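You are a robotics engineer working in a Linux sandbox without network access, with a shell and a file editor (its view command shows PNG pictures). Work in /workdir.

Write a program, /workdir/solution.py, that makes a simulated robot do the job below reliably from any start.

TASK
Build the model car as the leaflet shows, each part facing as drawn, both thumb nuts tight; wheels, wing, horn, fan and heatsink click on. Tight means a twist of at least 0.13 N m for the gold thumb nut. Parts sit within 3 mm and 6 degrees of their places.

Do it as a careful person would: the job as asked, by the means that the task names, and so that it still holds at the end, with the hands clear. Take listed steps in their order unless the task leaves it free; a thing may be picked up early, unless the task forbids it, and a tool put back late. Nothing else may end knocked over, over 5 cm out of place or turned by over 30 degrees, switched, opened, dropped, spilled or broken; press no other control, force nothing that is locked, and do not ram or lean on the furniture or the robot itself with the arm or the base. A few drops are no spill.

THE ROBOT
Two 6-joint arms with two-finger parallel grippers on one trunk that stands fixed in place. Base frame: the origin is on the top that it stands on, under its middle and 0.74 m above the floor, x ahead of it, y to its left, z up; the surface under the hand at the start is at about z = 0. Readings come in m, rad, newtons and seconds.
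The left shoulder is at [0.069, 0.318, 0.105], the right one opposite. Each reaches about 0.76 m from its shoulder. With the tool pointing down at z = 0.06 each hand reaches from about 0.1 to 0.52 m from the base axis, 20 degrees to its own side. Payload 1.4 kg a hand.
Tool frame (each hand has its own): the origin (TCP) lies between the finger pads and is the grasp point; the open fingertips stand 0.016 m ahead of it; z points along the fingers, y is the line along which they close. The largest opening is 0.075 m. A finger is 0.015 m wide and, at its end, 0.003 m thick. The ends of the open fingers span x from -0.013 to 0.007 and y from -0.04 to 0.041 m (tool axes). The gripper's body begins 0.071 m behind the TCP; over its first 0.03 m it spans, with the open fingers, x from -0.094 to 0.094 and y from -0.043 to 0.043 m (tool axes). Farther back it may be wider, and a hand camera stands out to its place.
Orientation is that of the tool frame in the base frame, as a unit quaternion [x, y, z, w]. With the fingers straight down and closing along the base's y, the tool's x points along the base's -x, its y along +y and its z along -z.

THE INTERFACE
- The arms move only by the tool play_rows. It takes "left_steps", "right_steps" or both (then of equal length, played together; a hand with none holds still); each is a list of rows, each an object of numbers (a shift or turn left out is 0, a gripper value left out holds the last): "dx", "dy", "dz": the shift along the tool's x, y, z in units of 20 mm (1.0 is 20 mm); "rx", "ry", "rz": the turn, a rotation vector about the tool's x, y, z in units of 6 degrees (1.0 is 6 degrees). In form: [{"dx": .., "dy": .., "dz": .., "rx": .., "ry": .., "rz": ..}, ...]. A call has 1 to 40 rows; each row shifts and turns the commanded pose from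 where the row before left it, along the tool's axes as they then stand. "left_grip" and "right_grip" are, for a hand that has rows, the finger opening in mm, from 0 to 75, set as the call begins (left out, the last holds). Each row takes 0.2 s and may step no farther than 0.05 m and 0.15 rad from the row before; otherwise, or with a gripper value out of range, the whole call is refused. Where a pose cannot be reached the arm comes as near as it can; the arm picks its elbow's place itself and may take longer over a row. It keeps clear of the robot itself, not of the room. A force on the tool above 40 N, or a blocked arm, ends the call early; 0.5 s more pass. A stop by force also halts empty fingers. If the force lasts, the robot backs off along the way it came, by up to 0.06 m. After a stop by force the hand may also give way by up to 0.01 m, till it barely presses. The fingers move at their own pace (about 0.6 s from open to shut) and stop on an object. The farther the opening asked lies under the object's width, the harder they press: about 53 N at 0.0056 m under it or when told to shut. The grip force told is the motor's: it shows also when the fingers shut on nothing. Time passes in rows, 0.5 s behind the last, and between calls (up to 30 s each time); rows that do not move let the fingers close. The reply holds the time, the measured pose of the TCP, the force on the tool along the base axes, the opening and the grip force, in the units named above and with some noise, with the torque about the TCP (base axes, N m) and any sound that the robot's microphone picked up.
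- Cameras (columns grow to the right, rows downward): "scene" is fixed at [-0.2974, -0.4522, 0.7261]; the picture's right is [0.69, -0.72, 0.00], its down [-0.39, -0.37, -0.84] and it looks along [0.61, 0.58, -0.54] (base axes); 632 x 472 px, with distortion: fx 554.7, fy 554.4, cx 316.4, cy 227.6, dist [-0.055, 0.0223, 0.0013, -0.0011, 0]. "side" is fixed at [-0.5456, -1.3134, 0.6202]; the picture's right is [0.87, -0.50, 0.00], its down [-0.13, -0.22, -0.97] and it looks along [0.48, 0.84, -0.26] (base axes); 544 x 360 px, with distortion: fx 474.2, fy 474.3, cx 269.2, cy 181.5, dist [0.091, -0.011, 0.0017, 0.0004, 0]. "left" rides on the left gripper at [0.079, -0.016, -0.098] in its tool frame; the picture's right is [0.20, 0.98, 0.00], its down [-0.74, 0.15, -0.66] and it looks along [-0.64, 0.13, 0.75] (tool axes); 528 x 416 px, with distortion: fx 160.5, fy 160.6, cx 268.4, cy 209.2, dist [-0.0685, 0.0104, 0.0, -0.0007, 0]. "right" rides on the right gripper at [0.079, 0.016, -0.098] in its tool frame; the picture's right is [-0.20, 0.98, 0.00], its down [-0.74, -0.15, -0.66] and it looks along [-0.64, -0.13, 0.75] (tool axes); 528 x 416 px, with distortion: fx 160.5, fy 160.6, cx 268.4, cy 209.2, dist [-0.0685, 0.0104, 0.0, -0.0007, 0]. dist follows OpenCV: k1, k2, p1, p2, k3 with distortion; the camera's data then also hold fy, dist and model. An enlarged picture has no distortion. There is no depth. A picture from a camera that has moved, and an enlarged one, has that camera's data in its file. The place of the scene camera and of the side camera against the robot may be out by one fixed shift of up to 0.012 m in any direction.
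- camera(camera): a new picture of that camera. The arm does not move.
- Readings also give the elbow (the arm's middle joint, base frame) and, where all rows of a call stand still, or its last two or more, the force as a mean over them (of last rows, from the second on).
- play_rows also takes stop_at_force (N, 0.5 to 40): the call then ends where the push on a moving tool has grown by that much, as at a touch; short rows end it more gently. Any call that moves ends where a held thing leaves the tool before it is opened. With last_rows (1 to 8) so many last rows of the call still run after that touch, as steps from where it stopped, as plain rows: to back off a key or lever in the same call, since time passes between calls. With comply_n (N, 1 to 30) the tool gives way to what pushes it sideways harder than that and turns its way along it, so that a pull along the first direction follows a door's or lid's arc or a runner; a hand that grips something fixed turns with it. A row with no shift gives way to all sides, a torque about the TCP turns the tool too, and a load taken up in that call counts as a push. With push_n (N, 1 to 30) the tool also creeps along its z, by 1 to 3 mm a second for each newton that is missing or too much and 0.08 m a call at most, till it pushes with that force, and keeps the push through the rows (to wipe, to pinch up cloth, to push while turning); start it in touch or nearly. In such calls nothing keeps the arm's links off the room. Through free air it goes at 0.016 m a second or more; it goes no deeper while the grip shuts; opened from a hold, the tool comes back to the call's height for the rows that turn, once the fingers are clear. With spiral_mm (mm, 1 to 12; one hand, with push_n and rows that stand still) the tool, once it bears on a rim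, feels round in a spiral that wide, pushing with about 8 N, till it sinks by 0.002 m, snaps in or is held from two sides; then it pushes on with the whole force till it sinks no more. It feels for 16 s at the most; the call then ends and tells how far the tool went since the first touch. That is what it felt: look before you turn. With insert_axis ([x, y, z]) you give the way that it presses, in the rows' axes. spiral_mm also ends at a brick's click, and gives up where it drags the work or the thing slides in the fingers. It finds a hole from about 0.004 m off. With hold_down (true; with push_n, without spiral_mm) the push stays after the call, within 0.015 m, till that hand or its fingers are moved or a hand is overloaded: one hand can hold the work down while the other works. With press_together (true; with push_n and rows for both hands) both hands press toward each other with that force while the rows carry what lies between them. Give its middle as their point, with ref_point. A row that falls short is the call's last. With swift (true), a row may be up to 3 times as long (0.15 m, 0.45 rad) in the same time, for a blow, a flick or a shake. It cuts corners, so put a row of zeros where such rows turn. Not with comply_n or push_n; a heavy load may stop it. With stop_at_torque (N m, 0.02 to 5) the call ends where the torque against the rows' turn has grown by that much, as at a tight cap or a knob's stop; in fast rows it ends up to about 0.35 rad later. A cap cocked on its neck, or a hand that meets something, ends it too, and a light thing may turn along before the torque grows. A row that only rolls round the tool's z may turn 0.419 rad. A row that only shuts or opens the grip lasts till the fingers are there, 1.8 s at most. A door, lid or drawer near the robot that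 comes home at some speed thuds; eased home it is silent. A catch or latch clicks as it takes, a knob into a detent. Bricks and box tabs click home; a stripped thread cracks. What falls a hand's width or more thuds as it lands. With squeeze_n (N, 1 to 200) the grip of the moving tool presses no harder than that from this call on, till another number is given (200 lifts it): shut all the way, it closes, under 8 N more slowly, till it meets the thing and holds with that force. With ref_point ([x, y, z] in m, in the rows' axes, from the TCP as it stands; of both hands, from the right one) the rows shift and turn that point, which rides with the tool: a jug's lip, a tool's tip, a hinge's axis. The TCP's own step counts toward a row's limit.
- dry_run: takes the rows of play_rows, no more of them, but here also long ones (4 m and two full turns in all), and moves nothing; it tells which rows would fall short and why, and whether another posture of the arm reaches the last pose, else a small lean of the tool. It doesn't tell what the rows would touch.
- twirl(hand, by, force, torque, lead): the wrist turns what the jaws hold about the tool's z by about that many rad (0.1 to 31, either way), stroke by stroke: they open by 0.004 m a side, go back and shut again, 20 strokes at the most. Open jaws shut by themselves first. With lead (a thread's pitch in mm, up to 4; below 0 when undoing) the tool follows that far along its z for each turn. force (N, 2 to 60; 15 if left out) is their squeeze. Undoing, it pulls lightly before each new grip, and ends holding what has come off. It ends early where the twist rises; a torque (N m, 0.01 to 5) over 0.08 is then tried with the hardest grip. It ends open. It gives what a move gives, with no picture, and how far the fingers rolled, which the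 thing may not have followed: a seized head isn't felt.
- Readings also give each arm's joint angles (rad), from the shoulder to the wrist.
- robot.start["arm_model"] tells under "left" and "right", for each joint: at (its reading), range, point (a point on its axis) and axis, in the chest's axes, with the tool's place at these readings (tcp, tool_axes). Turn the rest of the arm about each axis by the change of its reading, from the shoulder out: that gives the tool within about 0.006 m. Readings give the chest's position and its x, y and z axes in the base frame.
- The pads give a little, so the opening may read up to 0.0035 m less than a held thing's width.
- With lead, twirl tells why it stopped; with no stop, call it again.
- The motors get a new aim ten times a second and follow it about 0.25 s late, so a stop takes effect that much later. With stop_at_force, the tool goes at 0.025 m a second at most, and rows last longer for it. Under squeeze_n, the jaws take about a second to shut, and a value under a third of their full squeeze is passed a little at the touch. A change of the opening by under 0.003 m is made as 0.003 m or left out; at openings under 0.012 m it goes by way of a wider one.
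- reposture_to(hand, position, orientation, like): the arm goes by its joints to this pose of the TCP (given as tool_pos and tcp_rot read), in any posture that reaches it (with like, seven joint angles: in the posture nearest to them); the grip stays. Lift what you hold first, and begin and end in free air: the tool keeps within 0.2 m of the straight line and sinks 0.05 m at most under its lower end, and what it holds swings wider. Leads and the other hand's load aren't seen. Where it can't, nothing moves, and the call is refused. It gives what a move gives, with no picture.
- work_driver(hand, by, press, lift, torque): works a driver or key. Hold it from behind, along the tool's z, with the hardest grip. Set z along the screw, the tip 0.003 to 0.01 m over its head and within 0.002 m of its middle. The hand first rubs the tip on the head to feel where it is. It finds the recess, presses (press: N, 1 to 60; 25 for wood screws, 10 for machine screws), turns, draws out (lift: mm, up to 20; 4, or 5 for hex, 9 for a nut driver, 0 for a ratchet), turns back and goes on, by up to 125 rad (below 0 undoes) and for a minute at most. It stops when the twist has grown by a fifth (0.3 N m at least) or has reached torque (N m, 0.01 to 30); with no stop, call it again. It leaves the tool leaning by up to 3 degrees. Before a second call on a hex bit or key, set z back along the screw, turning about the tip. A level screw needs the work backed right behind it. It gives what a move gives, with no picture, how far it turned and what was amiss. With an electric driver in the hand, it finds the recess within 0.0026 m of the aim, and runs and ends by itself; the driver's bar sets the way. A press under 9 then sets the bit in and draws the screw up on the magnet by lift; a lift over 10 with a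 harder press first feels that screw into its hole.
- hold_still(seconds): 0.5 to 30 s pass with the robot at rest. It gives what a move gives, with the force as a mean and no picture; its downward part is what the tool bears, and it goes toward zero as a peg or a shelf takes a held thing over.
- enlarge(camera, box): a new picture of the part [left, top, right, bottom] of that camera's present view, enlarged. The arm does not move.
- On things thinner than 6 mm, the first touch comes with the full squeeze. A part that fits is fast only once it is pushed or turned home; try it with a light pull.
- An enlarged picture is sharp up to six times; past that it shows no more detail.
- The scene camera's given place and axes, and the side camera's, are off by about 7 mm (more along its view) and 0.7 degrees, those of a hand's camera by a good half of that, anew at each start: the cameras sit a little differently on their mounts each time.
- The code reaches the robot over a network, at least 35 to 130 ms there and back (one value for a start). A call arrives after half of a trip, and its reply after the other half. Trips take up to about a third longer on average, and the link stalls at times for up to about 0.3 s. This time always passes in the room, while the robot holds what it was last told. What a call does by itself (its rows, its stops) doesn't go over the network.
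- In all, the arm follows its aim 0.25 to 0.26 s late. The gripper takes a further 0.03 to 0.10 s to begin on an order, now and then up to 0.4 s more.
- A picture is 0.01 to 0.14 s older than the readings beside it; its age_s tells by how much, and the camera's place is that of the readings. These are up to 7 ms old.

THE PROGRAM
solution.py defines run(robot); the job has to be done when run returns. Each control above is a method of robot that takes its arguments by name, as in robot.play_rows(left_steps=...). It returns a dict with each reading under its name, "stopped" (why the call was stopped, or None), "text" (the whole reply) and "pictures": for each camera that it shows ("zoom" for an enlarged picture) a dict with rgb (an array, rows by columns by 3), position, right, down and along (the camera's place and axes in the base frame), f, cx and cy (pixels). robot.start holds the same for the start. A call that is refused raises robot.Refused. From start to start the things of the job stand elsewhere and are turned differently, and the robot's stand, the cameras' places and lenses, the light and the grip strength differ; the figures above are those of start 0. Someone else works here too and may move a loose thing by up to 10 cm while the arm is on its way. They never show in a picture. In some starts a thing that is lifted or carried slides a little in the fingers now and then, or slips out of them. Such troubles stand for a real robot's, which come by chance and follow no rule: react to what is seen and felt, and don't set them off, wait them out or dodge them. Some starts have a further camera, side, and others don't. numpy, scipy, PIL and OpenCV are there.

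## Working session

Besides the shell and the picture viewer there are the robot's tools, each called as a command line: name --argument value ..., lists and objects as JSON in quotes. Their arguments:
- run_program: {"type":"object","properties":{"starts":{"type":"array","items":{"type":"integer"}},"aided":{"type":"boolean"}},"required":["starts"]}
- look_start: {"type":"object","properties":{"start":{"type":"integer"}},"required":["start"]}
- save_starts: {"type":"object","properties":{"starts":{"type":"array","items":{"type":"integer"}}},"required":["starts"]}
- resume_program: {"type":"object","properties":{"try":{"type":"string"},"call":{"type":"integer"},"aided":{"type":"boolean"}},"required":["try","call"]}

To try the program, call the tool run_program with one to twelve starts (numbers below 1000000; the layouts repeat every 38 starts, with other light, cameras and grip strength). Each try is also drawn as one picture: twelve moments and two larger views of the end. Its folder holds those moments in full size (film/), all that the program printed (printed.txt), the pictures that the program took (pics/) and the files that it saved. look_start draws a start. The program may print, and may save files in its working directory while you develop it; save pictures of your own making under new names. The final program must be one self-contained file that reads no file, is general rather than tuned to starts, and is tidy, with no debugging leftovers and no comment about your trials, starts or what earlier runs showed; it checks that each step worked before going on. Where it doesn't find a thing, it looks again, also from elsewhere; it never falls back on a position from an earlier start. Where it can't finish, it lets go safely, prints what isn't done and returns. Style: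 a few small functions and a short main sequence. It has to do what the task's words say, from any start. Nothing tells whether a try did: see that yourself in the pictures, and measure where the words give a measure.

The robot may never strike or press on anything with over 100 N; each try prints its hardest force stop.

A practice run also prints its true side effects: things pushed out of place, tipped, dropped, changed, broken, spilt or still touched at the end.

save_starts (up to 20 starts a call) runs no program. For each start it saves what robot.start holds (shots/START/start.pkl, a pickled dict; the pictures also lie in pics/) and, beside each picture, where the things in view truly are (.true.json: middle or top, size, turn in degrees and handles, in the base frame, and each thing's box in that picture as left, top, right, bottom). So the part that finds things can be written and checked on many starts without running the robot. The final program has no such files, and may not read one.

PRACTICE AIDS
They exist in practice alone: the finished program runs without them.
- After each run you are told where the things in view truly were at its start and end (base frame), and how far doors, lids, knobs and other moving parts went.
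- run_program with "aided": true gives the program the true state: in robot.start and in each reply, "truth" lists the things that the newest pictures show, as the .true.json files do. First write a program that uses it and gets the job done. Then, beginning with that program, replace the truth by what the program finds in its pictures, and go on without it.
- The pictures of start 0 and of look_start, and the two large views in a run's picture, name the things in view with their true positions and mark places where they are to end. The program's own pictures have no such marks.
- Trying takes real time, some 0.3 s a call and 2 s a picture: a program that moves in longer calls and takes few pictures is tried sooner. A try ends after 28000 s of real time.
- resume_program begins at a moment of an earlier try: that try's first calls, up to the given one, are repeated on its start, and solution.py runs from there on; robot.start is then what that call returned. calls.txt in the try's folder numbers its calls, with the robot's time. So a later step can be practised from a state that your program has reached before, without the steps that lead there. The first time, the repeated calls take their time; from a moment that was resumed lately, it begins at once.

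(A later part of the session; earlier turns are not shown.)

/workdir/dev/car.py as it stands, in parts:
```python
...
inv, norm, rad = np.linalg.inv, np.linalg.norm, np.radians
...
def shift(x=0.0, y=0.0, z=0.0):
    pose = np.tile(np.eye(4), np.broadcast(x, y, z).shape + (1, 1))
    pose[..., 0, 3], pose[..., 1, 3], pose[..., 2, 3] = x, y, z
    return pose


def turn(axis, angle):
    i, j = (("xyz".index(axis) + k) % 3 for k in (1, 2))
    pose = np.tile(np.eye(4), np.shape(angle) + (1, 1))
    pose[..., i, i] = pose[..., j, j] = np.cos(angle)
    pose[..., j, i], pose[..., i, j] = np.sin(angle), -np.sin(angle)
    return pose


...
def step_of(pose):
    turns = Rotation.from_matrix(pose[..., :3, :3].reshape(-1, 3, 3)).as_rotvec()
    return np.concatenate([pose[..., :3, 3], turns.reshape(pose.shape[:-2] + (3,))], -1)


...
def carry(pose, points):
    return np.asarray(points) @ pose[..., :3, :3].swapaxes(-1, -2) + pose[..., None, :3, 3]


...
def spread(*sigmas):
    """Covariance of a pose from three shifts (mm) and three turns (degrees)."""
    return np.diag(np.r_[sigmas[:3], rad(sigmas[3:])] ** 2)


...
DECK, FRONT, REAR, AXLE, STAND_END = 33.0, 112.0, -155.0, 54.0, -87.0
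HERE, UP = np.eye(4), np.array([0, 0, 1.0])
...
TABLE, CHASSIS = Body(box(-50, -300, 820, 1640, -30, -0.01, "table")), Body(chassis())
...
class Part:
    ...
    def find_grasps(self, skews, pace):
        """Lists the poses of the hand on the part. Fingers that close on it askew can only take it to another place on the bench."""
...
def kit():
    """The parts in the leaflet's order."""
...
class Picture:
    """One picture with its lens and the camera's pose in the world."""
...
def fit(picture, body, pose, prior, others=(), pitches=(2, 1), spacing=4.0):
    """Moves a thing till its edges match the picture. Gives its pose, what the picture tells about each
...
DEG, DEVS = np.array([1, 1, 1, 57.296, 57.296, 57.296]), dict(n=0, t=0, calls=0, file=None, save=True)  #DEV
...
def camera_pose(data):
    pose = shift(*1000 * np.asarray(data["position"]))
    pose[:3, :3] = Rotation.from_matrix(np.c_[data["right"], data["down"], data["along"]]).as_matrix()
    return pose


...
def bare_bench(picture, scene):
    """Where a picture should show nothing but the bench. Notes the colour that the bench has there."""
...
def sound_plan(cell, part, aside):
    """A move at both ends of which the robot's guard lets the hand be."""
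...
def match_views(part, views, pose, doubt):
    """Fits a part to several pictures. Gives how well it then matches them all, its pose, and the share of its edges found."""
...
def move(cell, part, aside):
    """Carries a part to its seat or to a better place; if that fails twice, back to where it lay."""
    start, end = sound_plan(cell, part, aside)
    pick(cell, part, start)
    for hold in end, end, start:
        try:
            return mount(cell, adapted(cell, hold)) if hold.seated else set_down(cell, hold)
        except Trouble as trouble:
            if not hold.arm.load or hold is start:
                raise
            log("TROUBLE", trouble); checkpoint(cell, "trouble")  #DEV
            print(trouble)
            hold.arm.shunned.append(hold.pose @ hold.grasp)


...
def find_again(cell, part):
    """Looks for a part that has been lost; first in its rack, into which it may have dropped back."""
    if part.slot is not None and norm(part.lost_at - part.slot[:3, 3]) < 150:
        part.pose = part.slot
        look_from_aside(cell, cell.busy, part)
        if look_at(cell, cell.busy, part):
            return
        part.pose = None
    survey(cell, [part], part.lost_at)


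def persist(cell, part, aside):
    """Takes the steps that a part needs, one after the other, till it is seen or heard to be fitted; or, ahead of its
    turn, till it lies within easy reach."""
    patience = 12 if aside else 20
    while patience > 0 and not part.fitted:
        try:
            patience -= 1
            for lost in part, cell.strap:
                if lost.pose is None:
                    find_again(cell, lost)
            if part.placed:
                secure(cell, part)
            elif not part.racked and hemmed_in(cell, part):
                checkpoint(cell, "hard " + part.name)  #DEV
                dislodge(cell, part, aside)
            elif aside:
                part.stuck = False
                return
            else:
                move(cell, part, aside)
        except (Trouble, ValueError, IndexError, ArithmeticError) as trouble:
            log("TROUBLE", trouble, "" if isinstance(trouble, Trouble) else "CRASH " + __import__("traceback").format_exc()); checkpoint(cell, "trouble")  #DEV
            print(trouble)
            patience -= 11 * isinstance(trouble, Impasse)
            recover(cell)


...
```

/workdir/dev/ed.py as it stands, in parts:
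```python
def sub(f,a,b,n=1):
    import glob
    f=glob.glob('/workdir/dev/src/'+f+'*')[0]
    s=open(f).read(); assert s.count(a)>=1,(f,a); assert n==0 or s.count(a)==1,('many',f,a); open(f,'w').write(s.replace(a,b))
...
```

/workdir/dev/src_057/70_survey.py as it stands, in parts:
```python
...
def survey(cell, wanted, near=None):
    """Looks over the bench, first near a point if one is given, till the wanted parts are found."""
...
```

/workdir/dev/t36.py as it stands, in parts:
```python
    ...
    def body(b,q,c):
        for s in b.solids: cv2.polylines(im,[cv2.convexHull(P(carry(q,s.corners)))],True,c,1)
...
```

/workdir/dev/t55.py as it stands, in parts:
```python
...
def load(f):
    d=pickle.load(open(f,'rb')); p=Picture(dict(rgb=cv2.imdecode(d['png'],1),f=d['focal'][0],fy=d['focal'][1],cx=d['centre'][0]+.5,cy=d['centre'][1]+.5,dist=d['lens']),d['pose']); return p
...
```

```bash
cd /workdir; for s in 312 260 274 298 304; do echo == $s; grep -h "TRUE car mot\|pushed\|INSPECT\|TROUBLE\|FITTED\|aligned\|entering\|gripped\|centred\|felt\|crept" runs/058_start$s/log.txt | awk '/TRUE/{last=$0; next} {if(last && $0 ~ /pushed|INSPECT/) print last; last=""; print}' | sed 's/  */ /g; s/\[ /[/g; s/ t[0-9]* c[0-9]*\]/]/; s/TRUE car mot/   T/' | cut -c1-125 | head -44; done; grep -h "TRUE car cha" runs/058_start312/log.txt | tail -1
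```

```text
== 312
[167] gripped 51.5 of 52.5 opening 75.0 [1.29 -0.53 1.17]
[187] aligned [-0.95 0.55 8.69 0.24 0.22 0. ]
[191] entering [-0.27 0.45 5.28 0.01 0.1 -0.03]
[195]    T [383. 255. 55.] -90.0 2 [33. 78.]
[195] pushed [-0.06 1.4 0.59 1.22 -0.21 0.72]
[199]    T [384. 254. 55.] -90.0 0 [33. 77.]
[199] INSPECT motor [0.42 0.41 0.43 0.42] 0.54 [0.04 -0.07 0.06 0.38 0.81 1.07]
[199] FITTED motor
[216] gripped 51.9 of 52.5 opening 75.0 [-2.08 -0.08 1.87]
== 260
[170] gripped 35.1 of 36.0 opening 60.0 [-0.16 0.63 -0.17]
[176] crept 3 {} moved [0.03 -0.06 -0.49] F [2.7, 3.0, 5.7]
[197] gripped 52.3 of 52.5 opening 75.0 [-0.52 0.63 2.43]
[217] aligned [-0.83 0.54 9.14 0.19 0.19 -0.15]
[220] entering [0.14 0.57 5.34 0.2 0.2 0.1 ]
[224]    T [333. 255. 56.] -90.0 4 [32. 80.]
[224] pushed [-0.95 1.57 0.64 1.03 0.02 0.82]
[228]    T [334. 254. 55.] -90.0 0 [33. 77.]
[228] INSPECT motor [0.35 0.33 0.31 0.32] 0.41 [0.22 -0.28 -0.43 0.49 0.02 0.87]
[228] FITTED motor
[246] gripped 52.6 of 52.5 opening 75.0 [-3.26 -0.95 1.21]
[267] aligned [-0.46 0.03 8.65 0.11 0.09 0.48]
[271] entering [-1.63 -0.42 4.94 -0.05 0.42 0.03]
== 274
[146] gripped 51.7 of 52.5 opening 75.0 [2.7 -0.21 1.29]
[166] aligned [-0.77 1.44 8.28 0.42 0.29 0.08]
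[170] entering [-0.37 0.76 5.06 0.19 0.17 0.06]
[174]    T [383. 255. 55.] -90.0 2 [32. 79.]
[174] pushed [-0.48 1.57 0.12 1.43 -0.03 0.41]
[178]    T [384. 254. 55.] -91.0 0 [33. 77.]
[178] INSPECT motor [0.4 0.45 0.45 0.45] 0.58 [0.11 -0.38 0.18 -0.29 0.92 -0.1 ]
[178] FITTED motor
[196] gripped 51.7 of 52.5 opening 75.0 [-2.47 -1.42 1.83]
[218] aligned [-0.79 0.21 9.22 0.11 0.08 -0. ]
[222] entering [0.14 1. 5.36 0.27 0.26 -0.05]
[226]    T [383. 255. 55.] -91.0 2 [33. 78.]
[226] pushed [-0.2 1.22 0.33 0.86 0.22 0.06]
[230]    T [383. 254. 55.] -91.0 0 [33. 77.]
[230] INSPECT motor [0.43 0.43 0.44 0.44] 0.54 [-0.2 -0.34 0.2 -0.28 0.69 0.11]
[230] FITTED motor
[249] gripped 51.7 of 52.5 opening 75.0 [-0.17 -1.32 2.38]
[266] aligned [-0.03 0.2 9.68 0.12 0.06 -0. ]
== 298
[149] gripped 35.2 of 36.0 opening 60.0 [-0.04 -0.61 -0.68]
[155] crept 3 {} moved [0.19 0.45 -1.64] F [1.3, 0.7, 3.8]
[179] gripped 52.4 of 52.5 opening 75.0 [-1.95 4.77 1. ]
[198] aligned [-0.47 0.11 8.9 0.05 0.19 -0.01]
[202] entering [2.07 -0.33 5.65 -0.15 -0.31 -0.3 ]
[206]    T [333. 255. 58.] -93.0 4 [34. 82.]
[206] pushed [-0.64 0.91 2.71 0.08 -0.33 0.09]
[211]    T [333. 255. 56.] -92.0 3 [32. 79.]
[211] pushed [-0.46 1.77 0.24 0.8 -0.57 1.06]
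[215]    T [333. 254. 55.] -90.0 0 [33. 77.]
[215] INSPECT motor [0.42 0.4 0.38 0.39] 0.53 [-0.11 -0.13 -0.08 1.16 0.18 0.98]
[215] FITTED motor
[234] gripped 52.4 of 52.5 opening 75.0 [-3.18 -1.54 1.65]
[254] aligned [-0.3 0.82 9.38 0.22 0.07 0.08]
[258] entering [-0.62 0.39 5.02 0.1 0.4 0.08]
[262]    T [332. 254. 55.] -91.0 3 [32. 79.]
[262] pushed [-0.72 1.45 -0.23 2.03 -0.53 0.96]
[266]    T [333. 254. 55.] -90.0 0 [33. 77.]
[266] INSPECT motor [0.45 0.44 0.45 0.43] 0.54 [0.02 -0.05 -0.07 0.71 0.57 0.64]
[266] FITTED motor
== 304
[186] gripped 52.7 of 52.5 opening 75.0 [-0.98 -1.21 1.06]
[204] aligned [0.28 0.42 9.94 0.1 -0.03 -0.17]
[208] entering [-0.67 0.9 5.06 0.26 0.3 0.13]
[212]    T [383. 102. 57.] -88.0 6 [32. 82.]
[212] pushed [-0.45 -2.34 1.83 -0.8 -0.14 -0.48]
[216]    T [384. 104. 55.] -90.0 0 [33. 77.]
[216] INSPECT motor [0.25 0.26 0.26 0.28] 0.54 [-0.01 0.35 0.49 -0.4 0.12 -0.95]
[216] FITTED motor
[236] gripped 51.7 of 52.5 opening 75.0 [-0.57 0.42 1.02]
[258] aligned [-0.84 0.98 8.83 0.23 0.21 0.02]
[262] entering [-0.19 1.45 4.36 0.37 0.02 0.2 ]
[266]    T [384. 106. 56.] -89.0 7 [32. 80.]
[266] pushed [0. 3.75 1.41 0.63 -0.22 0.15]
```

```bash
cd /workdir; cp dev/final_057.py solution.py; cat dev/src/80_plan.py; grep -n "^def \|^class " dev/src/40_vision.py dev/src/70_survey.py; sed -n '/^def recognise/,/^def [a-z_]*(.*XXXX/p' dev/src/70_survey.py | head -32
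```

```text
# ---------------------------------------------------------------- choosing grasps

HARD = 14  # the cost from which a grasp is too tight to rely on
SKEWS = 0, -15, 15, -30, 30, -45, 45, 90
ELBOW_ROOM = Body(rod(0, 0, 160, -50, 50, "skip"))  # kept free round a part that is stuck
Hold = namedtuple("Hold", "arm pose grasp width skew steep way seated")  # one end of a move


def strain(q):
    """The cost of postures near the ends of the joints' ranges."""
    return 5 * np.exp((0.04 - np.minimum(q - LOWEST, HIGHEST - q)) / 0.06).sum(-1)


def hand_costs(arm, scene, tools, openings, way, wanted=True, backs=(0,)):
    """What it costs the hand to follow a way (shifts) from each of these poses, and to draw back so far; infinite where it can't."""
    costs, openings = np.where(wanted, np.zeros(tools.shape[:-2]), np.inf), np.broadcast_to(openings, tools.shape[:-2])
    for offset, back in itertools.product(along(np.array(way, float), 12), backs):
        live = np.isfinite(costs)
        if not live.any():
            break
        q = arm.joints(shift(*offset) @ tools[live] @ shift(z=-back))
        cost, fine = np.full(len(q), np.inf), ~np.isnan(q[:, 0])
        if fine.any():
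            room = arm.room(q[fine], scene, openings[live][fine])
            room = (room - np.where(np.arange(room.shape[1]) < arm.balls[:, 4].nonzero()[0].size, 0, 2)).min(1)
            cost[fine] = np.where(room > 0.5, 6 / (np.abs(room) + 0.3) + strain(q[fine]), np.inf)
        costs[live] = np.maximum(costs[live], cost)
    for tool in arm.shunned:
        far, turned = gap(tools, tool)
        costs += 25 * np.exp(-(far / 20) ** 2 - (turned / 20) ** 2)
    return costs


class Stop:
    """A pose of a part, and what each grasp costs there. The open hand comes and goes along its fingers, or if need be from
    above; the part leaves or arrives by the best of some ways (shifts from that pose)."""

    def __init__(self, cell, arm, part, pose, ways, slack, wanted=True):
        self.arm, self.part, self.pose, self.ways = arm, part, pose, [np.array(way, float) for way in ways]
        scene, tools, openings = cell.scene(arm, part), pose @ part.folds[:, None] @ part.grasps, np.minimum(part.widths + slack, 75)
        empty = hand_costs(arm, scene, tools, openings, ways[0][:1], wanted, (0, 11, 22, 33) if slack else (0,))
        self.steep = np.isinf(empty) & (pose is part.pose and not part.racked)
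        empty = np.minimum(empty, 4 + hand_costs(arm, scene, tools, openings, [0 * UP, 33 * UP], self.steep))
        self.table = np.array([np.maximum(empty, hand_costs(arm, scene, tools, part.widths, way, np.isfinite(empty))) + norm(way[1, :2]) / 40
                               for way in self.ways])
        if pose is part.seat:
            elbows = np.nan_to_num(arm.joints(shift(*self.ways[0][-1]) @ tools)[..., 2])
            self.table += 4 * np.exp((0.55 - elbows) / 0.2) + part.blind  # a stretched arm places things poorly
        self.costs = self.table.min((0, 1))

    def hold(self, number):
        part, (way, fold) = self.part, np.unravel_index(self.table[..., number].argmin(), self.table.shape[:2])
        return Hold(self.arm, self.pose @ part.folds[fold], part.grasps[number], part.widths[number], part.skews[number],
                    self.steep[fold, number], self.ways[way], self.pose is part.seat)


def along(way, spacing):
    return np.concatenate([way[:1]] + [np.linspace(a, b, 2 + int(norm(b - a) / spacing))[1:] for a, b in zip(way, way[1:])])


def ways_out(cell, part):
    """The ways by which a part can be taken off the bench: straight up, or else first sideways."""
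    scene, skin, ways = cell.scene(cell.arms[0], part)[1:], carry(part.pose, part.skin), []
    now = clearance(scene, skin, 0).min()

    def room(*leg):
        return clearance(scene, skin + along(np.array(leg), 5)[:, None], 0).min()

    if part.fastening == "pinch" and gap(part.pose, part.seat)[0] < part.entry + 5:
        return [[0 * UP, 24 * part.seat[:3, 2], 24 * part.seat[:3, 2] + 38 * UP]]
    if part.racked or room(0 * UP, 38 * UP) > min(4, now - 0.5):
        return [[0 * UP, 38 * UP]]
    for side in turn("z", rad(range(0, 360, 20)))[:, :3, 0]:
        for out in np.outer(range(10, 130, 10), side) + 2 * UP:
            if room(out - 10 * side, out) < min(2, now - 0.5):
                break
            if room(out, out + 38 * UP) > 6:
                ways.append([0 * UP, out, out + 38 * UP])
                break
    return sorted(ways, key=lambda way: norm(way[1]))[:9]


def cheapest(part, starts, ends):
    """The best of all moves between these stops: its cost, and its two ends."""
    moves = [(start.costs + end.costs + part.awkward, start, end) for start in starts for end in ends if start.arm is end.arm]
    moves = [(costs.min(), start.hold(costs.argmin()), end.hold(costs.argmin())) for costs, start, end in moves]
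    return min(moves, key=lambda move: move[0], default=(np.inf,))


def departures(cell, part):
    if part.pose[2, 3] < 6 and part.pose[2, 2] > 0.95 and not part.racked:
        part.pose = shift(*part.pose[:2, 3]) @ turn("z", np.arctan2(part.pose[1, 0], part.pose[0, 0]))
    ways = ways_out(cell, part)
    return [Stop(cell, arm, part, part.pose, ways, 8) for arm in cell.arms if ways]


def grasp_cost(cell, part):
    return min([(stop.costs + part.awkward).min() for stop in departures(cell, part)], default=np.inf)


def hemmed_in(cell, part):
    """Whether a part will be hard to get at, once the parts before it are on the car."""
    earlier = {other: other.pose for other in cell.parts[:cell.parts.index(part)]}
    for other in earlier:
        other.pose = other.seat
    cost = grasp_cost(cell, part)
    for other in earlier:
        other.pose = earlier[other]
    return cost > HARD


def discomfort(cell, scene, skin):
    """How badly a thing would lie for the hands: too far off, too near an arm's foot, hemmed in, or under the deck."""
    reach = min(norm(skin.mean(0)[:2] - arm.base[:2, 3]) for arm in cell.arms)
    room = clearance(scene, np.r_[skin, skin * (1, 1, 0) + DECK * UP], 0, 45.0).min()
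    return max(0, reach - 430, 220 - reach) / 4 + 45 - room - clearance([(UNDER_DECK, HERE)], skin, 0, 1.0).min() / 2


def outlets(cell, part, *without):
    """Straight pushes along the bench after which a part lies better; the best first, each with how badly it still lies."""
    scene, skin, found = cell.scene(cell.arms[0], part, *without)[1:], carry(part.pose, part.skin), []
    least, now = min(3, clearance(scene, skin, 0).min() - 0.5), discomfort(cell, scene, skin)
    for direction in turn("z", rad(np.arange(0, 360, 15)))[:, :3, 0]:
        best = now
        for push in np.outer(range(20, 141, 20), direction):
            if clearance(scene, np.r_[skin + push - 10 * direction, skin + push], 0).min() < least:
                break
            cost = discomfort(cell, scene, skin + push) + norm(push) / 20
            if cost < best - 3:
                best = cost
                found.append((cost, push))
    return sorted(found, key=lambda outlet: outlet[0])


def stances():
    """Ways to hold the strap for a push along x: lying with an edge ahead, or as a paddle with a face or its end ahead.
    Each has a cost, a slant against the push, the strap's pose, and the way by which it can be slipped in."""
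    for slant, side, beyond in itertools.product(rad([0, -22, 22]), (1, -1), (8, 16, 35)):
        yield 8 * abs(slant) + 60 / beyond, slant, shift(0, side * (69 - beyond), 4), (0, side, 0)
    for rise, lean, flip in itertools.product(rad([45, 60, 75, 90, 115, 140, 165, 180]), rad([0, -12, 12, -28, 28, -50, 50]), (0, np.pi)):
        pose = turn("x", lean) @ turn("y", -rise) @ turn("z", -np.pi / 2) @ turn("y", flip) @ shift(0, 60.5, -2)
        if rise < 2.5 or not lean:
            yield 7 + 4 * abs(rise - 1.7) + 4 * abs(lean), 0, shift(z=5.5 + 6 * np.sin(rise)) @ pose, (-1, 0, 0)


def stroke(scene, skin, strap, push, slant, stance, out, margin):
    """The strap's last pose in a stroke against a thing, and its way back from there; None if it would hit something else."""
    frame, blade = shift(*skin.mean(0)[:2]) @ turn("z", np.arctan2(push[1], push[0]) + slant), carry(stance, strap.skin)
    behind = carry(inv(frame), skin)[:, 0].min() - blade[blade[:, 2] < skin[:, 2].max() + 3, 0].max() - 4 - margin / 1.5
    blade, end = carry(frame @ shift(behind), blade), push + 5 * unit(push)
    if any(clearance(scene, blade + along(np.array([end, 0 * end]), pace)[:, None], 0, 3.0).min() < 2 for pace in (200, 8)):
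        return None
    for entry in np.outer([0, 40, 80, 120], frame[:3, :3] @ out):
        way = np.array([end, 0 * end, entry, entry + 45 * UP])
        if clearance(scene, blade + along(way[1:3], 8)[:, None], 0, 3.0).min() < 2:
            return None
        if clearance(scene, blade + along(way[2:], 8)[:, None], 0, 7.0).min() > margin:
            return shift(*end) @ frame @ shift(behind) @ stance, way - end


def plan_stroke(cell, part):
    """The best stroke of the strap against a part: its cost, the push, and the strap's move from where it lies."""
    strap, scene, skin = cell.strap, cell.scene(cell.arms[0], part, cell.strap)[1:], carry(part.pose, part.skin)
    starts, best = departures(cell, strap), (np.inf,)
    trials = [(cost + clumsy + 4 * (6 - margin), push, *stance, margin)
              for (cost, push), (clumsy, *stance), margin in itertools.product(outlets(cell, part, strap), stances(), (6, 2))]
    for cost, push, *stance in sorted(trials, key=lambda trial: trial[0]):
        if cost + 8 > best[0]:
            break
        if found := stroke(scene, skin, strap, push, *stance):
            ends = [Stop(cell, start.arm, strap, found[0], found[1:], 0, np.isfinite(start.costs)) for start in starts]
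            effort, *move = cheapest(strap, starts, ends)
            best = min(best, (cost + effort, push, *move), key=lambda entry: entry[0])
    if np.isfinite(best[0]): log("  stroke", part.name, best[2].arm.name, best[0], "push", best[1], "entry", best[3].way[2] - best[3].way[1], "grasp", best[2].grasp[:3, 3], "axis", best[3].pose[:3, 1], "hand", (best[3].pose @ best[3].grasp)[:3, 2])  #DEV
    return best


def fingertips(tilts, spins=(0,)):
    """Poses of the shut hand with the lowest corner of its fingertips at the origin; and how far each leans."""
    rolls, tilts, spins = (rad(np.ravel(grid)) for grid in np.meshgrid(np.arange(0, 360, 15), tilts, spins))
    turns = turn("z", rolls) @ turn("y", np.pi + tilts) @ turn("z", spins)
    corners = np.array([3, 0, 16]) - np.array([4, 2.9, 0]) * np.sign(turns[:, 2, :3].round(3))
    distinct = (tilts > 0) | (spins == 0)
    return (turns @ shift(*-corners.T))[distinct], tilts[distinct]


def plan_drag(cell, part):
    """The best way to draw a part along under a fingertip: its cost, the push, the arm, and its first pose."""
    (tips, tilts), best = fingertips([0, 15, 30, 42, 54, 66], range(0, 360, 20)), (np.inf,)
    half, height = np.minimum(part.body.high, -part.body.low)[:2], 50 - cast([(part.body, HERE)], np.array([0, 2, 50]), -UP[None])[0][0]
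    tools = shift(*part.pose[:2, 3], height + 2) @ tips
    for arm in cell.arms:
        scene = cell.scene(arm, part)
        live = np.isfinite(hand_costs(arm, scene, tools, 0, [(0, 0, 0), (0, 0, 20)]))
        for cost, push in outlets(cell, part):
            trail = -unit(push) * min(10, 1 / np.abs(unit(push) @ part.pose[:3, :2] / half).max() - 5)
            costs = cost + 12 * height / half.min() + 2 * tilts + hand_costs(arm, scene, shift(*trail) @ tools, 0, [push + 20 * UP, push, 0 * UP], live)
            best = min(best, (costs.min(), push, arm, shift(*trail) @ tools[costs.argmin()]), key=lambda entry: entry[0])
            if cost + 3 + 12 * height / half.min() > best[0]:
                break
    if np.isfinite(best[0]): log("  drag", part.name, best[2].name, best[0], "push", best[1], "z", best[3][:3, 2])  #DEV
    return best


def resting_place(cell, part, taken, room):
    """A pose on the bench, drawn by chance; None unless it has that much room round it."""
    draw = cell.random.normal
    spot = cell.mounts @ shift(draw(280, 90), draw(cell.random.choice([-480, -230, 0, 0, 0, 230, 480]), 90))
    pose = spot @ turn("z", cell.random.uniform(0, 2 * np.pi)) @ shift(*-part.body.middle[:2])
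    free = not outside(spot[None, :3, 3], NEAR + 30, FAR - 50)[0] and clearance(taken, carry(pose, part.skin), 0, 30.0).min() >= room
    return pose if free else None


def plan(cell, part, aside):
    """The next move for a part: to its seat if its turn has come and that goes well with one grasp, or else to a better place."""
    starts = departures(cell, part)
    behind = clearance([(LEAFLET, cell.leaflet)], carry(part.seat @ shift(z=part.entry), part.skin), 0).min()
    way = np.outer([part.drop, part.entry + np.clip(behind, 7, 14)], part.seat[:3, 2])
    ends = [Stop(cell, arm, part, part.seat, [way], 5, part.final) for arm in cell.arms]
    best = cheapest(part, starts, ends)
    ideal = min((end.costs + part.awkward).min() for end in ends)
    total, taken = np.inf if aside else best[0], cell.scene(cell.arms[0], part)[1:]
    taken += [(ELBOW_ROOM, other.pose) for other in cell.parts if other.stuck and other is not part and not other.placed and other.pose is not None]
    log("  direct", part.name, best[0], "ideal", ideal, np.array([min((s.costs + part.awkward).min() for s in starts if s.arm is a) for a in cell.arms if starts]))  #DEV
    for attempt in range(900 * np.isfinite(ideal)):
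        if total < ideal + 6 + attempt / 12 and (attempt == 0 or attempt > 25):
            break
        pose = part.spare if attempt == 0 else resting_place(cell, part, taken, min(30, 40 - attempt / 30))
        if pose is None:
            continue
        stops = [Stop(cell, arm, part, pose, [[0 * UP, 30 * UP]], 14,
                      np.isfinite([stop.costs for stop in starts + ends if stop.arm is arm]).any(0)) for arm in cell.arms]
        move = cheapest(part, starts, stops)
        if move[0] / 2 + cheapest(part, stops, ends)[0] + 3 < total:
            total, best = move[0] / 2 + cheapest(part, stops, ends)[0] + 3, move
    if not np.isfinite(total):
        raise Impasse(f"no grasp takes the {part.name} to its seat")
    log("  plan", part.name, best[1].arm.name, "total", total, "seat" if best[2].seated else best[2].pose[:2, 3], "way", best[1].way[-1], "width", best[1].width, "tilt", np.degrees(np.arccos(-best[1].grasp[2, 2])), "skew", best[1].skew * 57.3, "cost", best[0])  #DEV
    return best[1:]


def sound_plan(cell, part, aside):
    """A move at both ends of which the robot's guard lets the hand be."""
    for _ in range(6):
        start, end = plan(cell, part, aside)
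        cell.make_way(start.arm)
        barred = [hold.pose @ hold.grasp for hold in (start, end) if not hold.arm.allows(hold.pose @ hold.grasp)]
        if not barred:
            return start, end
        log("  barred")  #DEV
        start.arm.shunned += barred
    raise Trouble(f"the hands can't get at the {part.name}")


dev/src/40_vision.py:6:def logarithm(tones):
dev/src/40_vision.py:10:class Picture:
dev/src/40_vision.py:46:def sample(image, pixels):
dev/src/40_vision.py:51:def edge_points(body, eye, spacing):
dev/src/40_vision.py:73:class Outline:
dev/src/40_vision.py:117:def clearness(strength):
dev/src/40_vision.py:121:def contrast(paints, other_paints):
dev/src/40_vision.py:130:def fit(picture, body, pose, prior, others=(), pitches=(2, 1), spacing=4.0):
dev/src/40_vision.py:153:def search(picture, body, poses, radius, others=()):
dev/src/70_survey.py:10:def tints(rgb):
dev/src/70_survey.py:21:def bare_bench(picture, scene):
dev/src/70_survey.py:31:def suspects(picture, scene):
dev/src/70_survey.py:48:def showing(picture, part, pose, others):
dev/src/70_survey.py:58:def likeness(picture, part, pose, others):
dev/src/70_survey.py:72:def merit(picture, part, pose, share, others):
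dev/src/70_survey.py:77:def recognise(picture, part, points, radius, others, level=1.2):
dev/src/70_survey.py:90:def examine(cell, arm, least_shown):
dev/src/70_survey.py:113:def peek(cell, end):
dev/src/70_survey.py:137:def survey(cell, wanted, near=None):
def recognise(picture, part, points, radius, others, level=1.2):
    """The likeliest pose of a part that lies near one of these points and about level with the bench; and how well it matches."""
    yaws = np.arange(0, 359 / len(part.folds), 360 / (24 if part.body.radius < 45 else 48))
    turns = turn("z", rad(yaws)) @ shift(*-part.body.middle[:2])
    guesses = [guess for point in points for guess in search(picture, part.body, shift(*point[:2]) @ turns, radius, others)]
    best = 0.0, None
    for _, guess in sorted(guesses, key=lambda entry: -entry[0])[:3 + len(points)]:
        pose, _, share = fit(picture, part.body, guess, spread(4, 4, level, 0.3, 0.3, 8), others, (3, 2, 1), 6)
        if (clearance(others[1:], carry(pose, part.skin) + (0, 0, 1 - pose[2, 3]), 0) < 0).mean() < 0.2:
            best = max(best, (share * likeness(picture, part, pose, others), pose), key=lambda entry: entry[0])
    return best


def examine(cell, arm, least_shown):
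    """Looks closely at whatever the hand's camera shows that could be a missing part. Gives the picture, and the places
    that are worth another look."""
    wide, leads = arm.picture(), []
    show("wide", wide)  #DEV
    for tint, pixel in suspects(wide, cell.view(arm)):
        parts = {part.name: part for part in cell.parts if part.pose is None and tint in part.tints}.values()
        others, point = cell.view(arm), wide.on_level(pixel, 8)[0]
        if not parts or cast(others, wide.pose[:3, 3], wide.rays(pixel))[1][0] != "table":
            continue
        picture = arm.picture(point, 20 + 1.2 * max(part.body.radius for part in parts))
        bare_bench(picture, others)
        results = [(*recognise(picture, part, wide.on_level(pixel, part.body.middle[2]), 14 + 0.4 * part.body.radius, others), part)
                   for part in parts]
        match, pose, part = max(results, key=lambda result: result[0])
        log("  suspect", tint, point, [(r[2].name, round(float(r[0]), 2)) for r in results], step_of(pose) * DEG if match else ""); show(f"{tint}_{part.name}_{match:.2f}", picture, part.body if match else None, pose, others)  #DEV
        if match > 0.28 and showing(picture, part, pose, others)[2] > least_shown:
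            part.pose = pose
        elif match > 0.13 or tint in HUES:
```

```bash
cd /workdir/dev; export OMP_NUM_THREADS=1; cat > t60.py <<'E'
import sys,json,glob
from devrun import *
from PIL import Image
DEVS['save']=False
d='/workdir/runs/057_start312/pics/'
P=kit(); m=P[3]
for n in sys.argv[1:]:
    data=json.load(open(d+n+'_zoom.json')); data['rgb']=np.asarray(Image.open(d+n+'_zoom.png').convert('RGB'))
    cam=shift(-390,-380)@camera_pose(data)
    pic=Picture(data,cam)
    others=[(TABLE,HERE),(m.body,m.seat)]+[(p.body,p.seat) for p in P[:3]]
    best=None
    for g in [shift(x,y,z) for x in(-12,0,12) for y in(-12,0,12) for z in(-10,0,10,20)]:
        pose,_,share=fit(pic,CHASSIS,g,spread(10,10,10,1,1,2),others,(8,4,2,1))
        if best is None or share>best[0]: best=share,pose
    pic=Picture(data,inv(best[1])@cam); others=[(TABLE,HERE),(CHASSIS,HERE)]+[(p.body,p.seat) for p in P[:3]]
    bare_bench(pic,others)
    print(n,'chassis',round(best[0],2))
    for name,g in [('seat',m.seat),('up4',m.seat@shift(z=4))]+[(f'pitch{a}',m.seat@shift(0,np.sign(a)*-12,0)@turn('x',rad(a))@shift(0,np.sign(a)*15,0)) for a in(-12,12)]+[(f'roll{a}',m.seat@shift(np.sign(a)*17,0,0)@turn('y',rad(a))@shift(np.sign(a)*-20,0,0)) for a in(-9,9)]:
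        s,pose,share=match_views(m,[(pic,others)],g,spread(0.7,0.7,3,2,2,2))
        print('  ',name,round(s,3),round(share,2),step_of(inv(m.seat)@pose)*DEG,carry(pose,[m.body.middle])[0]+(390,380,0))
E
timeout 200 python3 t60.py 2058 2061 2073
```

```text
2058 chassis 0.53
   seat 0.209 0.5 [-0.54  1.05  1.82  1.49 -0.3  -1.37] [384.59 254.63  56.8 ]
   up4 0.211 0.49 [-0.52  1.12  1.96  0.64 -0.1  -1.05] [384.69 255.    56.97]
   pitch-12 0.166 0.39 [  0.21  -3.31   4.92 -10.95  -1.07  -2.66] [385.16 255.18  59.38]
   pitch12 0.244 0.52 [-0.81  3.93  1.22 11.04 -0.35 -1.77] [384.25 253.92  55.81]
   roll-9 0.175 0.38 [ 0.72 -0.28  2.61  1.52 -3.84 -0.72] [384.51 253.23  57.13]
   roll9 0.131 0.32 [-1.84  0.53  3.9  -2.31  3.95 -0.01] [384.94 255.43  59.32]
2061 chassis 0.56
   seat 0.37 0.45 [-0.57 -0.04  3.18 -4.04 -0.41 -0.6 ] [384.53 255.58  58.1 ]
   up4 0.408 0.49 [-0.37  0.89  2.83 -1.66 -0.15 -0.52] [384.82 255.59  57.82]
   pitch-12 0.419 0.5 [ -0.22  -3.23   3.42 -10.86  -0.35  -0.48] [384.92 254.97  58.  ]
   pitch12 0.374 0.45 [-0.19  4.5   2.72  6.46 -0.5  -0.35] [384.86 256.07  57.55]
   roll-9 0.37 0.45 [ 1.94  1.19  2.38 -0.46 -3.38  0.28] [385.91 255.33  56.96]
   roll9 0.381 0.47 [-1.54  1.95  3.18  0.4   0.8  -0.88] [384.02 255.9   58.29]
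2073 chassis 0.52
   seat 0.099 0.58 [ 0.07  1.55  3.54 -3.65 -0.25 -0.25] [385.23 256.98  58.48]
   up4 0.098 0.58 [ 0.11  1.57  3.55 -3.54 -0.28 -0.1 ] [385.26 256.95  58.5 ]
   pitch-12 0.09 0.5 [  0.3   -1.43   4.14 -10.85  -0.58   0.03] [385.33 256.71  58.7 ]
   pitch12 0.121 0.53 [-0.32  4.03  3.17  4.88  0.3  -0.47] [385.04 256.21  58.15]
   roll-9 0.097 0.55 [ 0.37  1.44  3.58 -3.95 -0.74  0.27] [385.33 256.93  58.46]
   roll9 0.104 0.56 [-0.38  1.87  3.5  -2.65  0.63 -0.54] [385.11 256.95  58.56]
```

```bash
cd /workdir/dev; export OMP_NUM_THREADS=1; python3 - <<'E'
from ed import *
sub('90','''    """Carries a part to its seat or to a better place; if that fails twice, back to where it lay."""
    start, end = sound_plan(cell, part, aside)''','''    """Carries a part to its seat or to a better place; if that fails twice, back to where it lay. How the motor is rolled
    about its shaft hardly shows, so off the car it goes by way of the bench, where it rights itself."""
    start, end = sound_plan(cell, part, aside or part.name == "motor" and part.pose[2, 3] > DECK / 2)''')
sub('90','''        part.pose = None
    survey(cell, [part], part.lost_at)''','''        part.pose = None
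    if part is cell.strap:  # flat on the bench, it leaves the fingertips less room
        part.grips = [((0, y, 4.2), "x", 17) for y in (0, 56)]
        part.find_grasps([0], 12)
    survey(cell, [part], part.lost_at)''')
sub('90','for lost in part, cell.strap:','for lost in cell.strap, part:')
E
python3 build.py; ls -d ../runs/*start{10,48,86,124,162,200,238,276} 2>/dev/null | tr '\n' ' '; for d in ../runs/05[0-6]*start{238,276,200}; do ls $d 2>/dev/null | grep "^ck" | head -30 | tr '\n' ' '; done; sed -n '/^def examine/,$p' src/70_survey.py | tail -62
```

```text
../runs/047_start162 ../runs/049_start238 ../runs/055_start276 ck0051_bearings.pkl ck0326_hard_receiver.pkl ck0326_survey.pkl ck0369_hard_receiver.pkl ck0391_hard_receiver.pkl ck0391_hard_speed_controller.pkl ck0391_trouble.pkl ck0414_hard_bumper.pkl ck0441_hard_bumper.pkl ck0470_hard_bumper.pkl ck0515_hard_bumper.pkl ck0542_hard_bumper.pkl ck0581_hard_thumb_nut.pkl ck0646_over_servo.pkl ck0668_placed_servo.pkl ck0669_done_servo.pkl ck0669_hard_receiver.pkl ck0701_hard_receiver.pkl ck0748_hard_receiver.pkl ck0773_trouble.pkl ck0777_hard_receiver.pkl ck0845_trouble.pkl ck0901_over_receiver.pkl ck0922_placed_receiver.pkl ck0923_done_receiver.pkl ck0943_over_speed_controller.pkl ck0962_placed_speed_controller.pkl ck0963_done_speed_controller.pkl ck0983_over_motor.pkl ck1008_placed_motor.pkl             leads.append(point)
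    return wide, leads


def peek(cell, end):
    """Looks under one end of the deck from low down. The shade there hides colours, so every place is tried."""
    places = np.array([(x, end * y, 12.0) for x in (-45, -15, 15, 45) for y in range(102, 200, 28)])
    missing = [part for part in cell.parts if part.pose is None]
    floor = max((part.body.high[2] for part in missing), default=0) - 10
    views = [(arm, *view) for arm in cell.arms if missing for view in cell.viewpoints(arm, places, (130, 300), floor, 20, floor + 70)]
    if not views:
        return
    arm, q, _ = max(views, key=lambda view: view[2].sum())
    cell.travel(arm, q, 75, [layer(floor)])
    picture = arm.picture(places.mean(0), 85)
    cell.sight(arm, picture)
    bare_bench(picture, cell.view(arm))
    show("peek", picture, CHASSIS, HERE, [entry for entry in cell.view(arm) if entry[0] is not CHASSIS])  #DEV
    while missing:
        others = cell.view(arm)
        match, pose, part = max(((*recognise(picture, part, places, 18, others, 0.3), part) for part in missing), key=lambda result: result[0])
        log("  peek", end, arm.name, picture.pose[:3, 3], part.name, match, step_of(pose) * DEG if match else ""); show(f"peek_{part.name}_{match:.2f}", picture, part.body if match else None, pose, others)  #DEV
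        if match < 0.23 or showing(picture, part, pose, others)[2] < 0.5:
            break
        part.pose = pose
        missing.remove(part)


def survey(cell, wanted, near=None):
    """Looks over the bench, first near a point if one is given, till the wanted parts are found."""
    points = np.array([(x, y, 8.0) for x in range(NEAR[0], FAR[0], 20) for y in range(NEAR[1], FAR[1], 20)])
    points = points[clearance(cell.fixtures()[1:], points, 0) > 2]
    worth, chances = np.where(outside(points, CHASSIS.low, CHASSIS.high) < 30, 3.0, 1.0), np.full(len(points), 3.0)
    if near is not None:
        worth *= 1 + 30 * np.exp(-norm(points - near, axis=1) / 80)
    for count in range(45):
        for end in (1, -1) if count % 8 == 2 and (count > 2 or near is not None and outside(near[None], CHASSIS.low, CHASSIS.high)[0] < 40) else ():
            with suppress(Trouble):
                peek(cell, end if near is None else end * np.sign(near[1]))
        if all(part.pose is not None for part in wanted):
            return
        targets = cell.random.choice(len(points), 400, p=worth / worth.sum())
        views = [(arm, q, seen) for arm in cell.arms for q, seen in cell.viewpoints(arm, points[targets], (120, SIGHT / 1.3), 42, 20)]
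        if not views:
            continue
        arm, q, _ = max(views, key=lambda view: view[2].sum() * (1 if view[0] is cell.busy else 0.7))
        worth[targets[~np.any([seen for _, _, seen in views], 0)]] *= 0.7
        try:
            cell.travel(arm, q, 75, [layer(42)])
        except Trouble:
            continue
        wide, leads = examine(cell, arm, 0.55 - count / 70)
        seen = visible(wide, points, cell.view(arm), SIGHT - 10)
        log("view", arm.name, seen.sum(), worth[seen].sum() / worth.sum(), (worth > 0.9).sum(), [part.name for part in wanted if part.pose is None])  #DEV
        worth[seen] *= 0.03
        close = (norm(points[:, None] - np.reshape(leads, (-1, 3)), axis=2) < 25).any(1)
        worth[close] = np.maximum(worth[close], 1.5 * chances[close])
        chances[close] -= 1
    if any(part.pose is None for part in wanted[:1]):
        raise Impasse(f"the {wanted[0].name} is nowhere to be seen")
```

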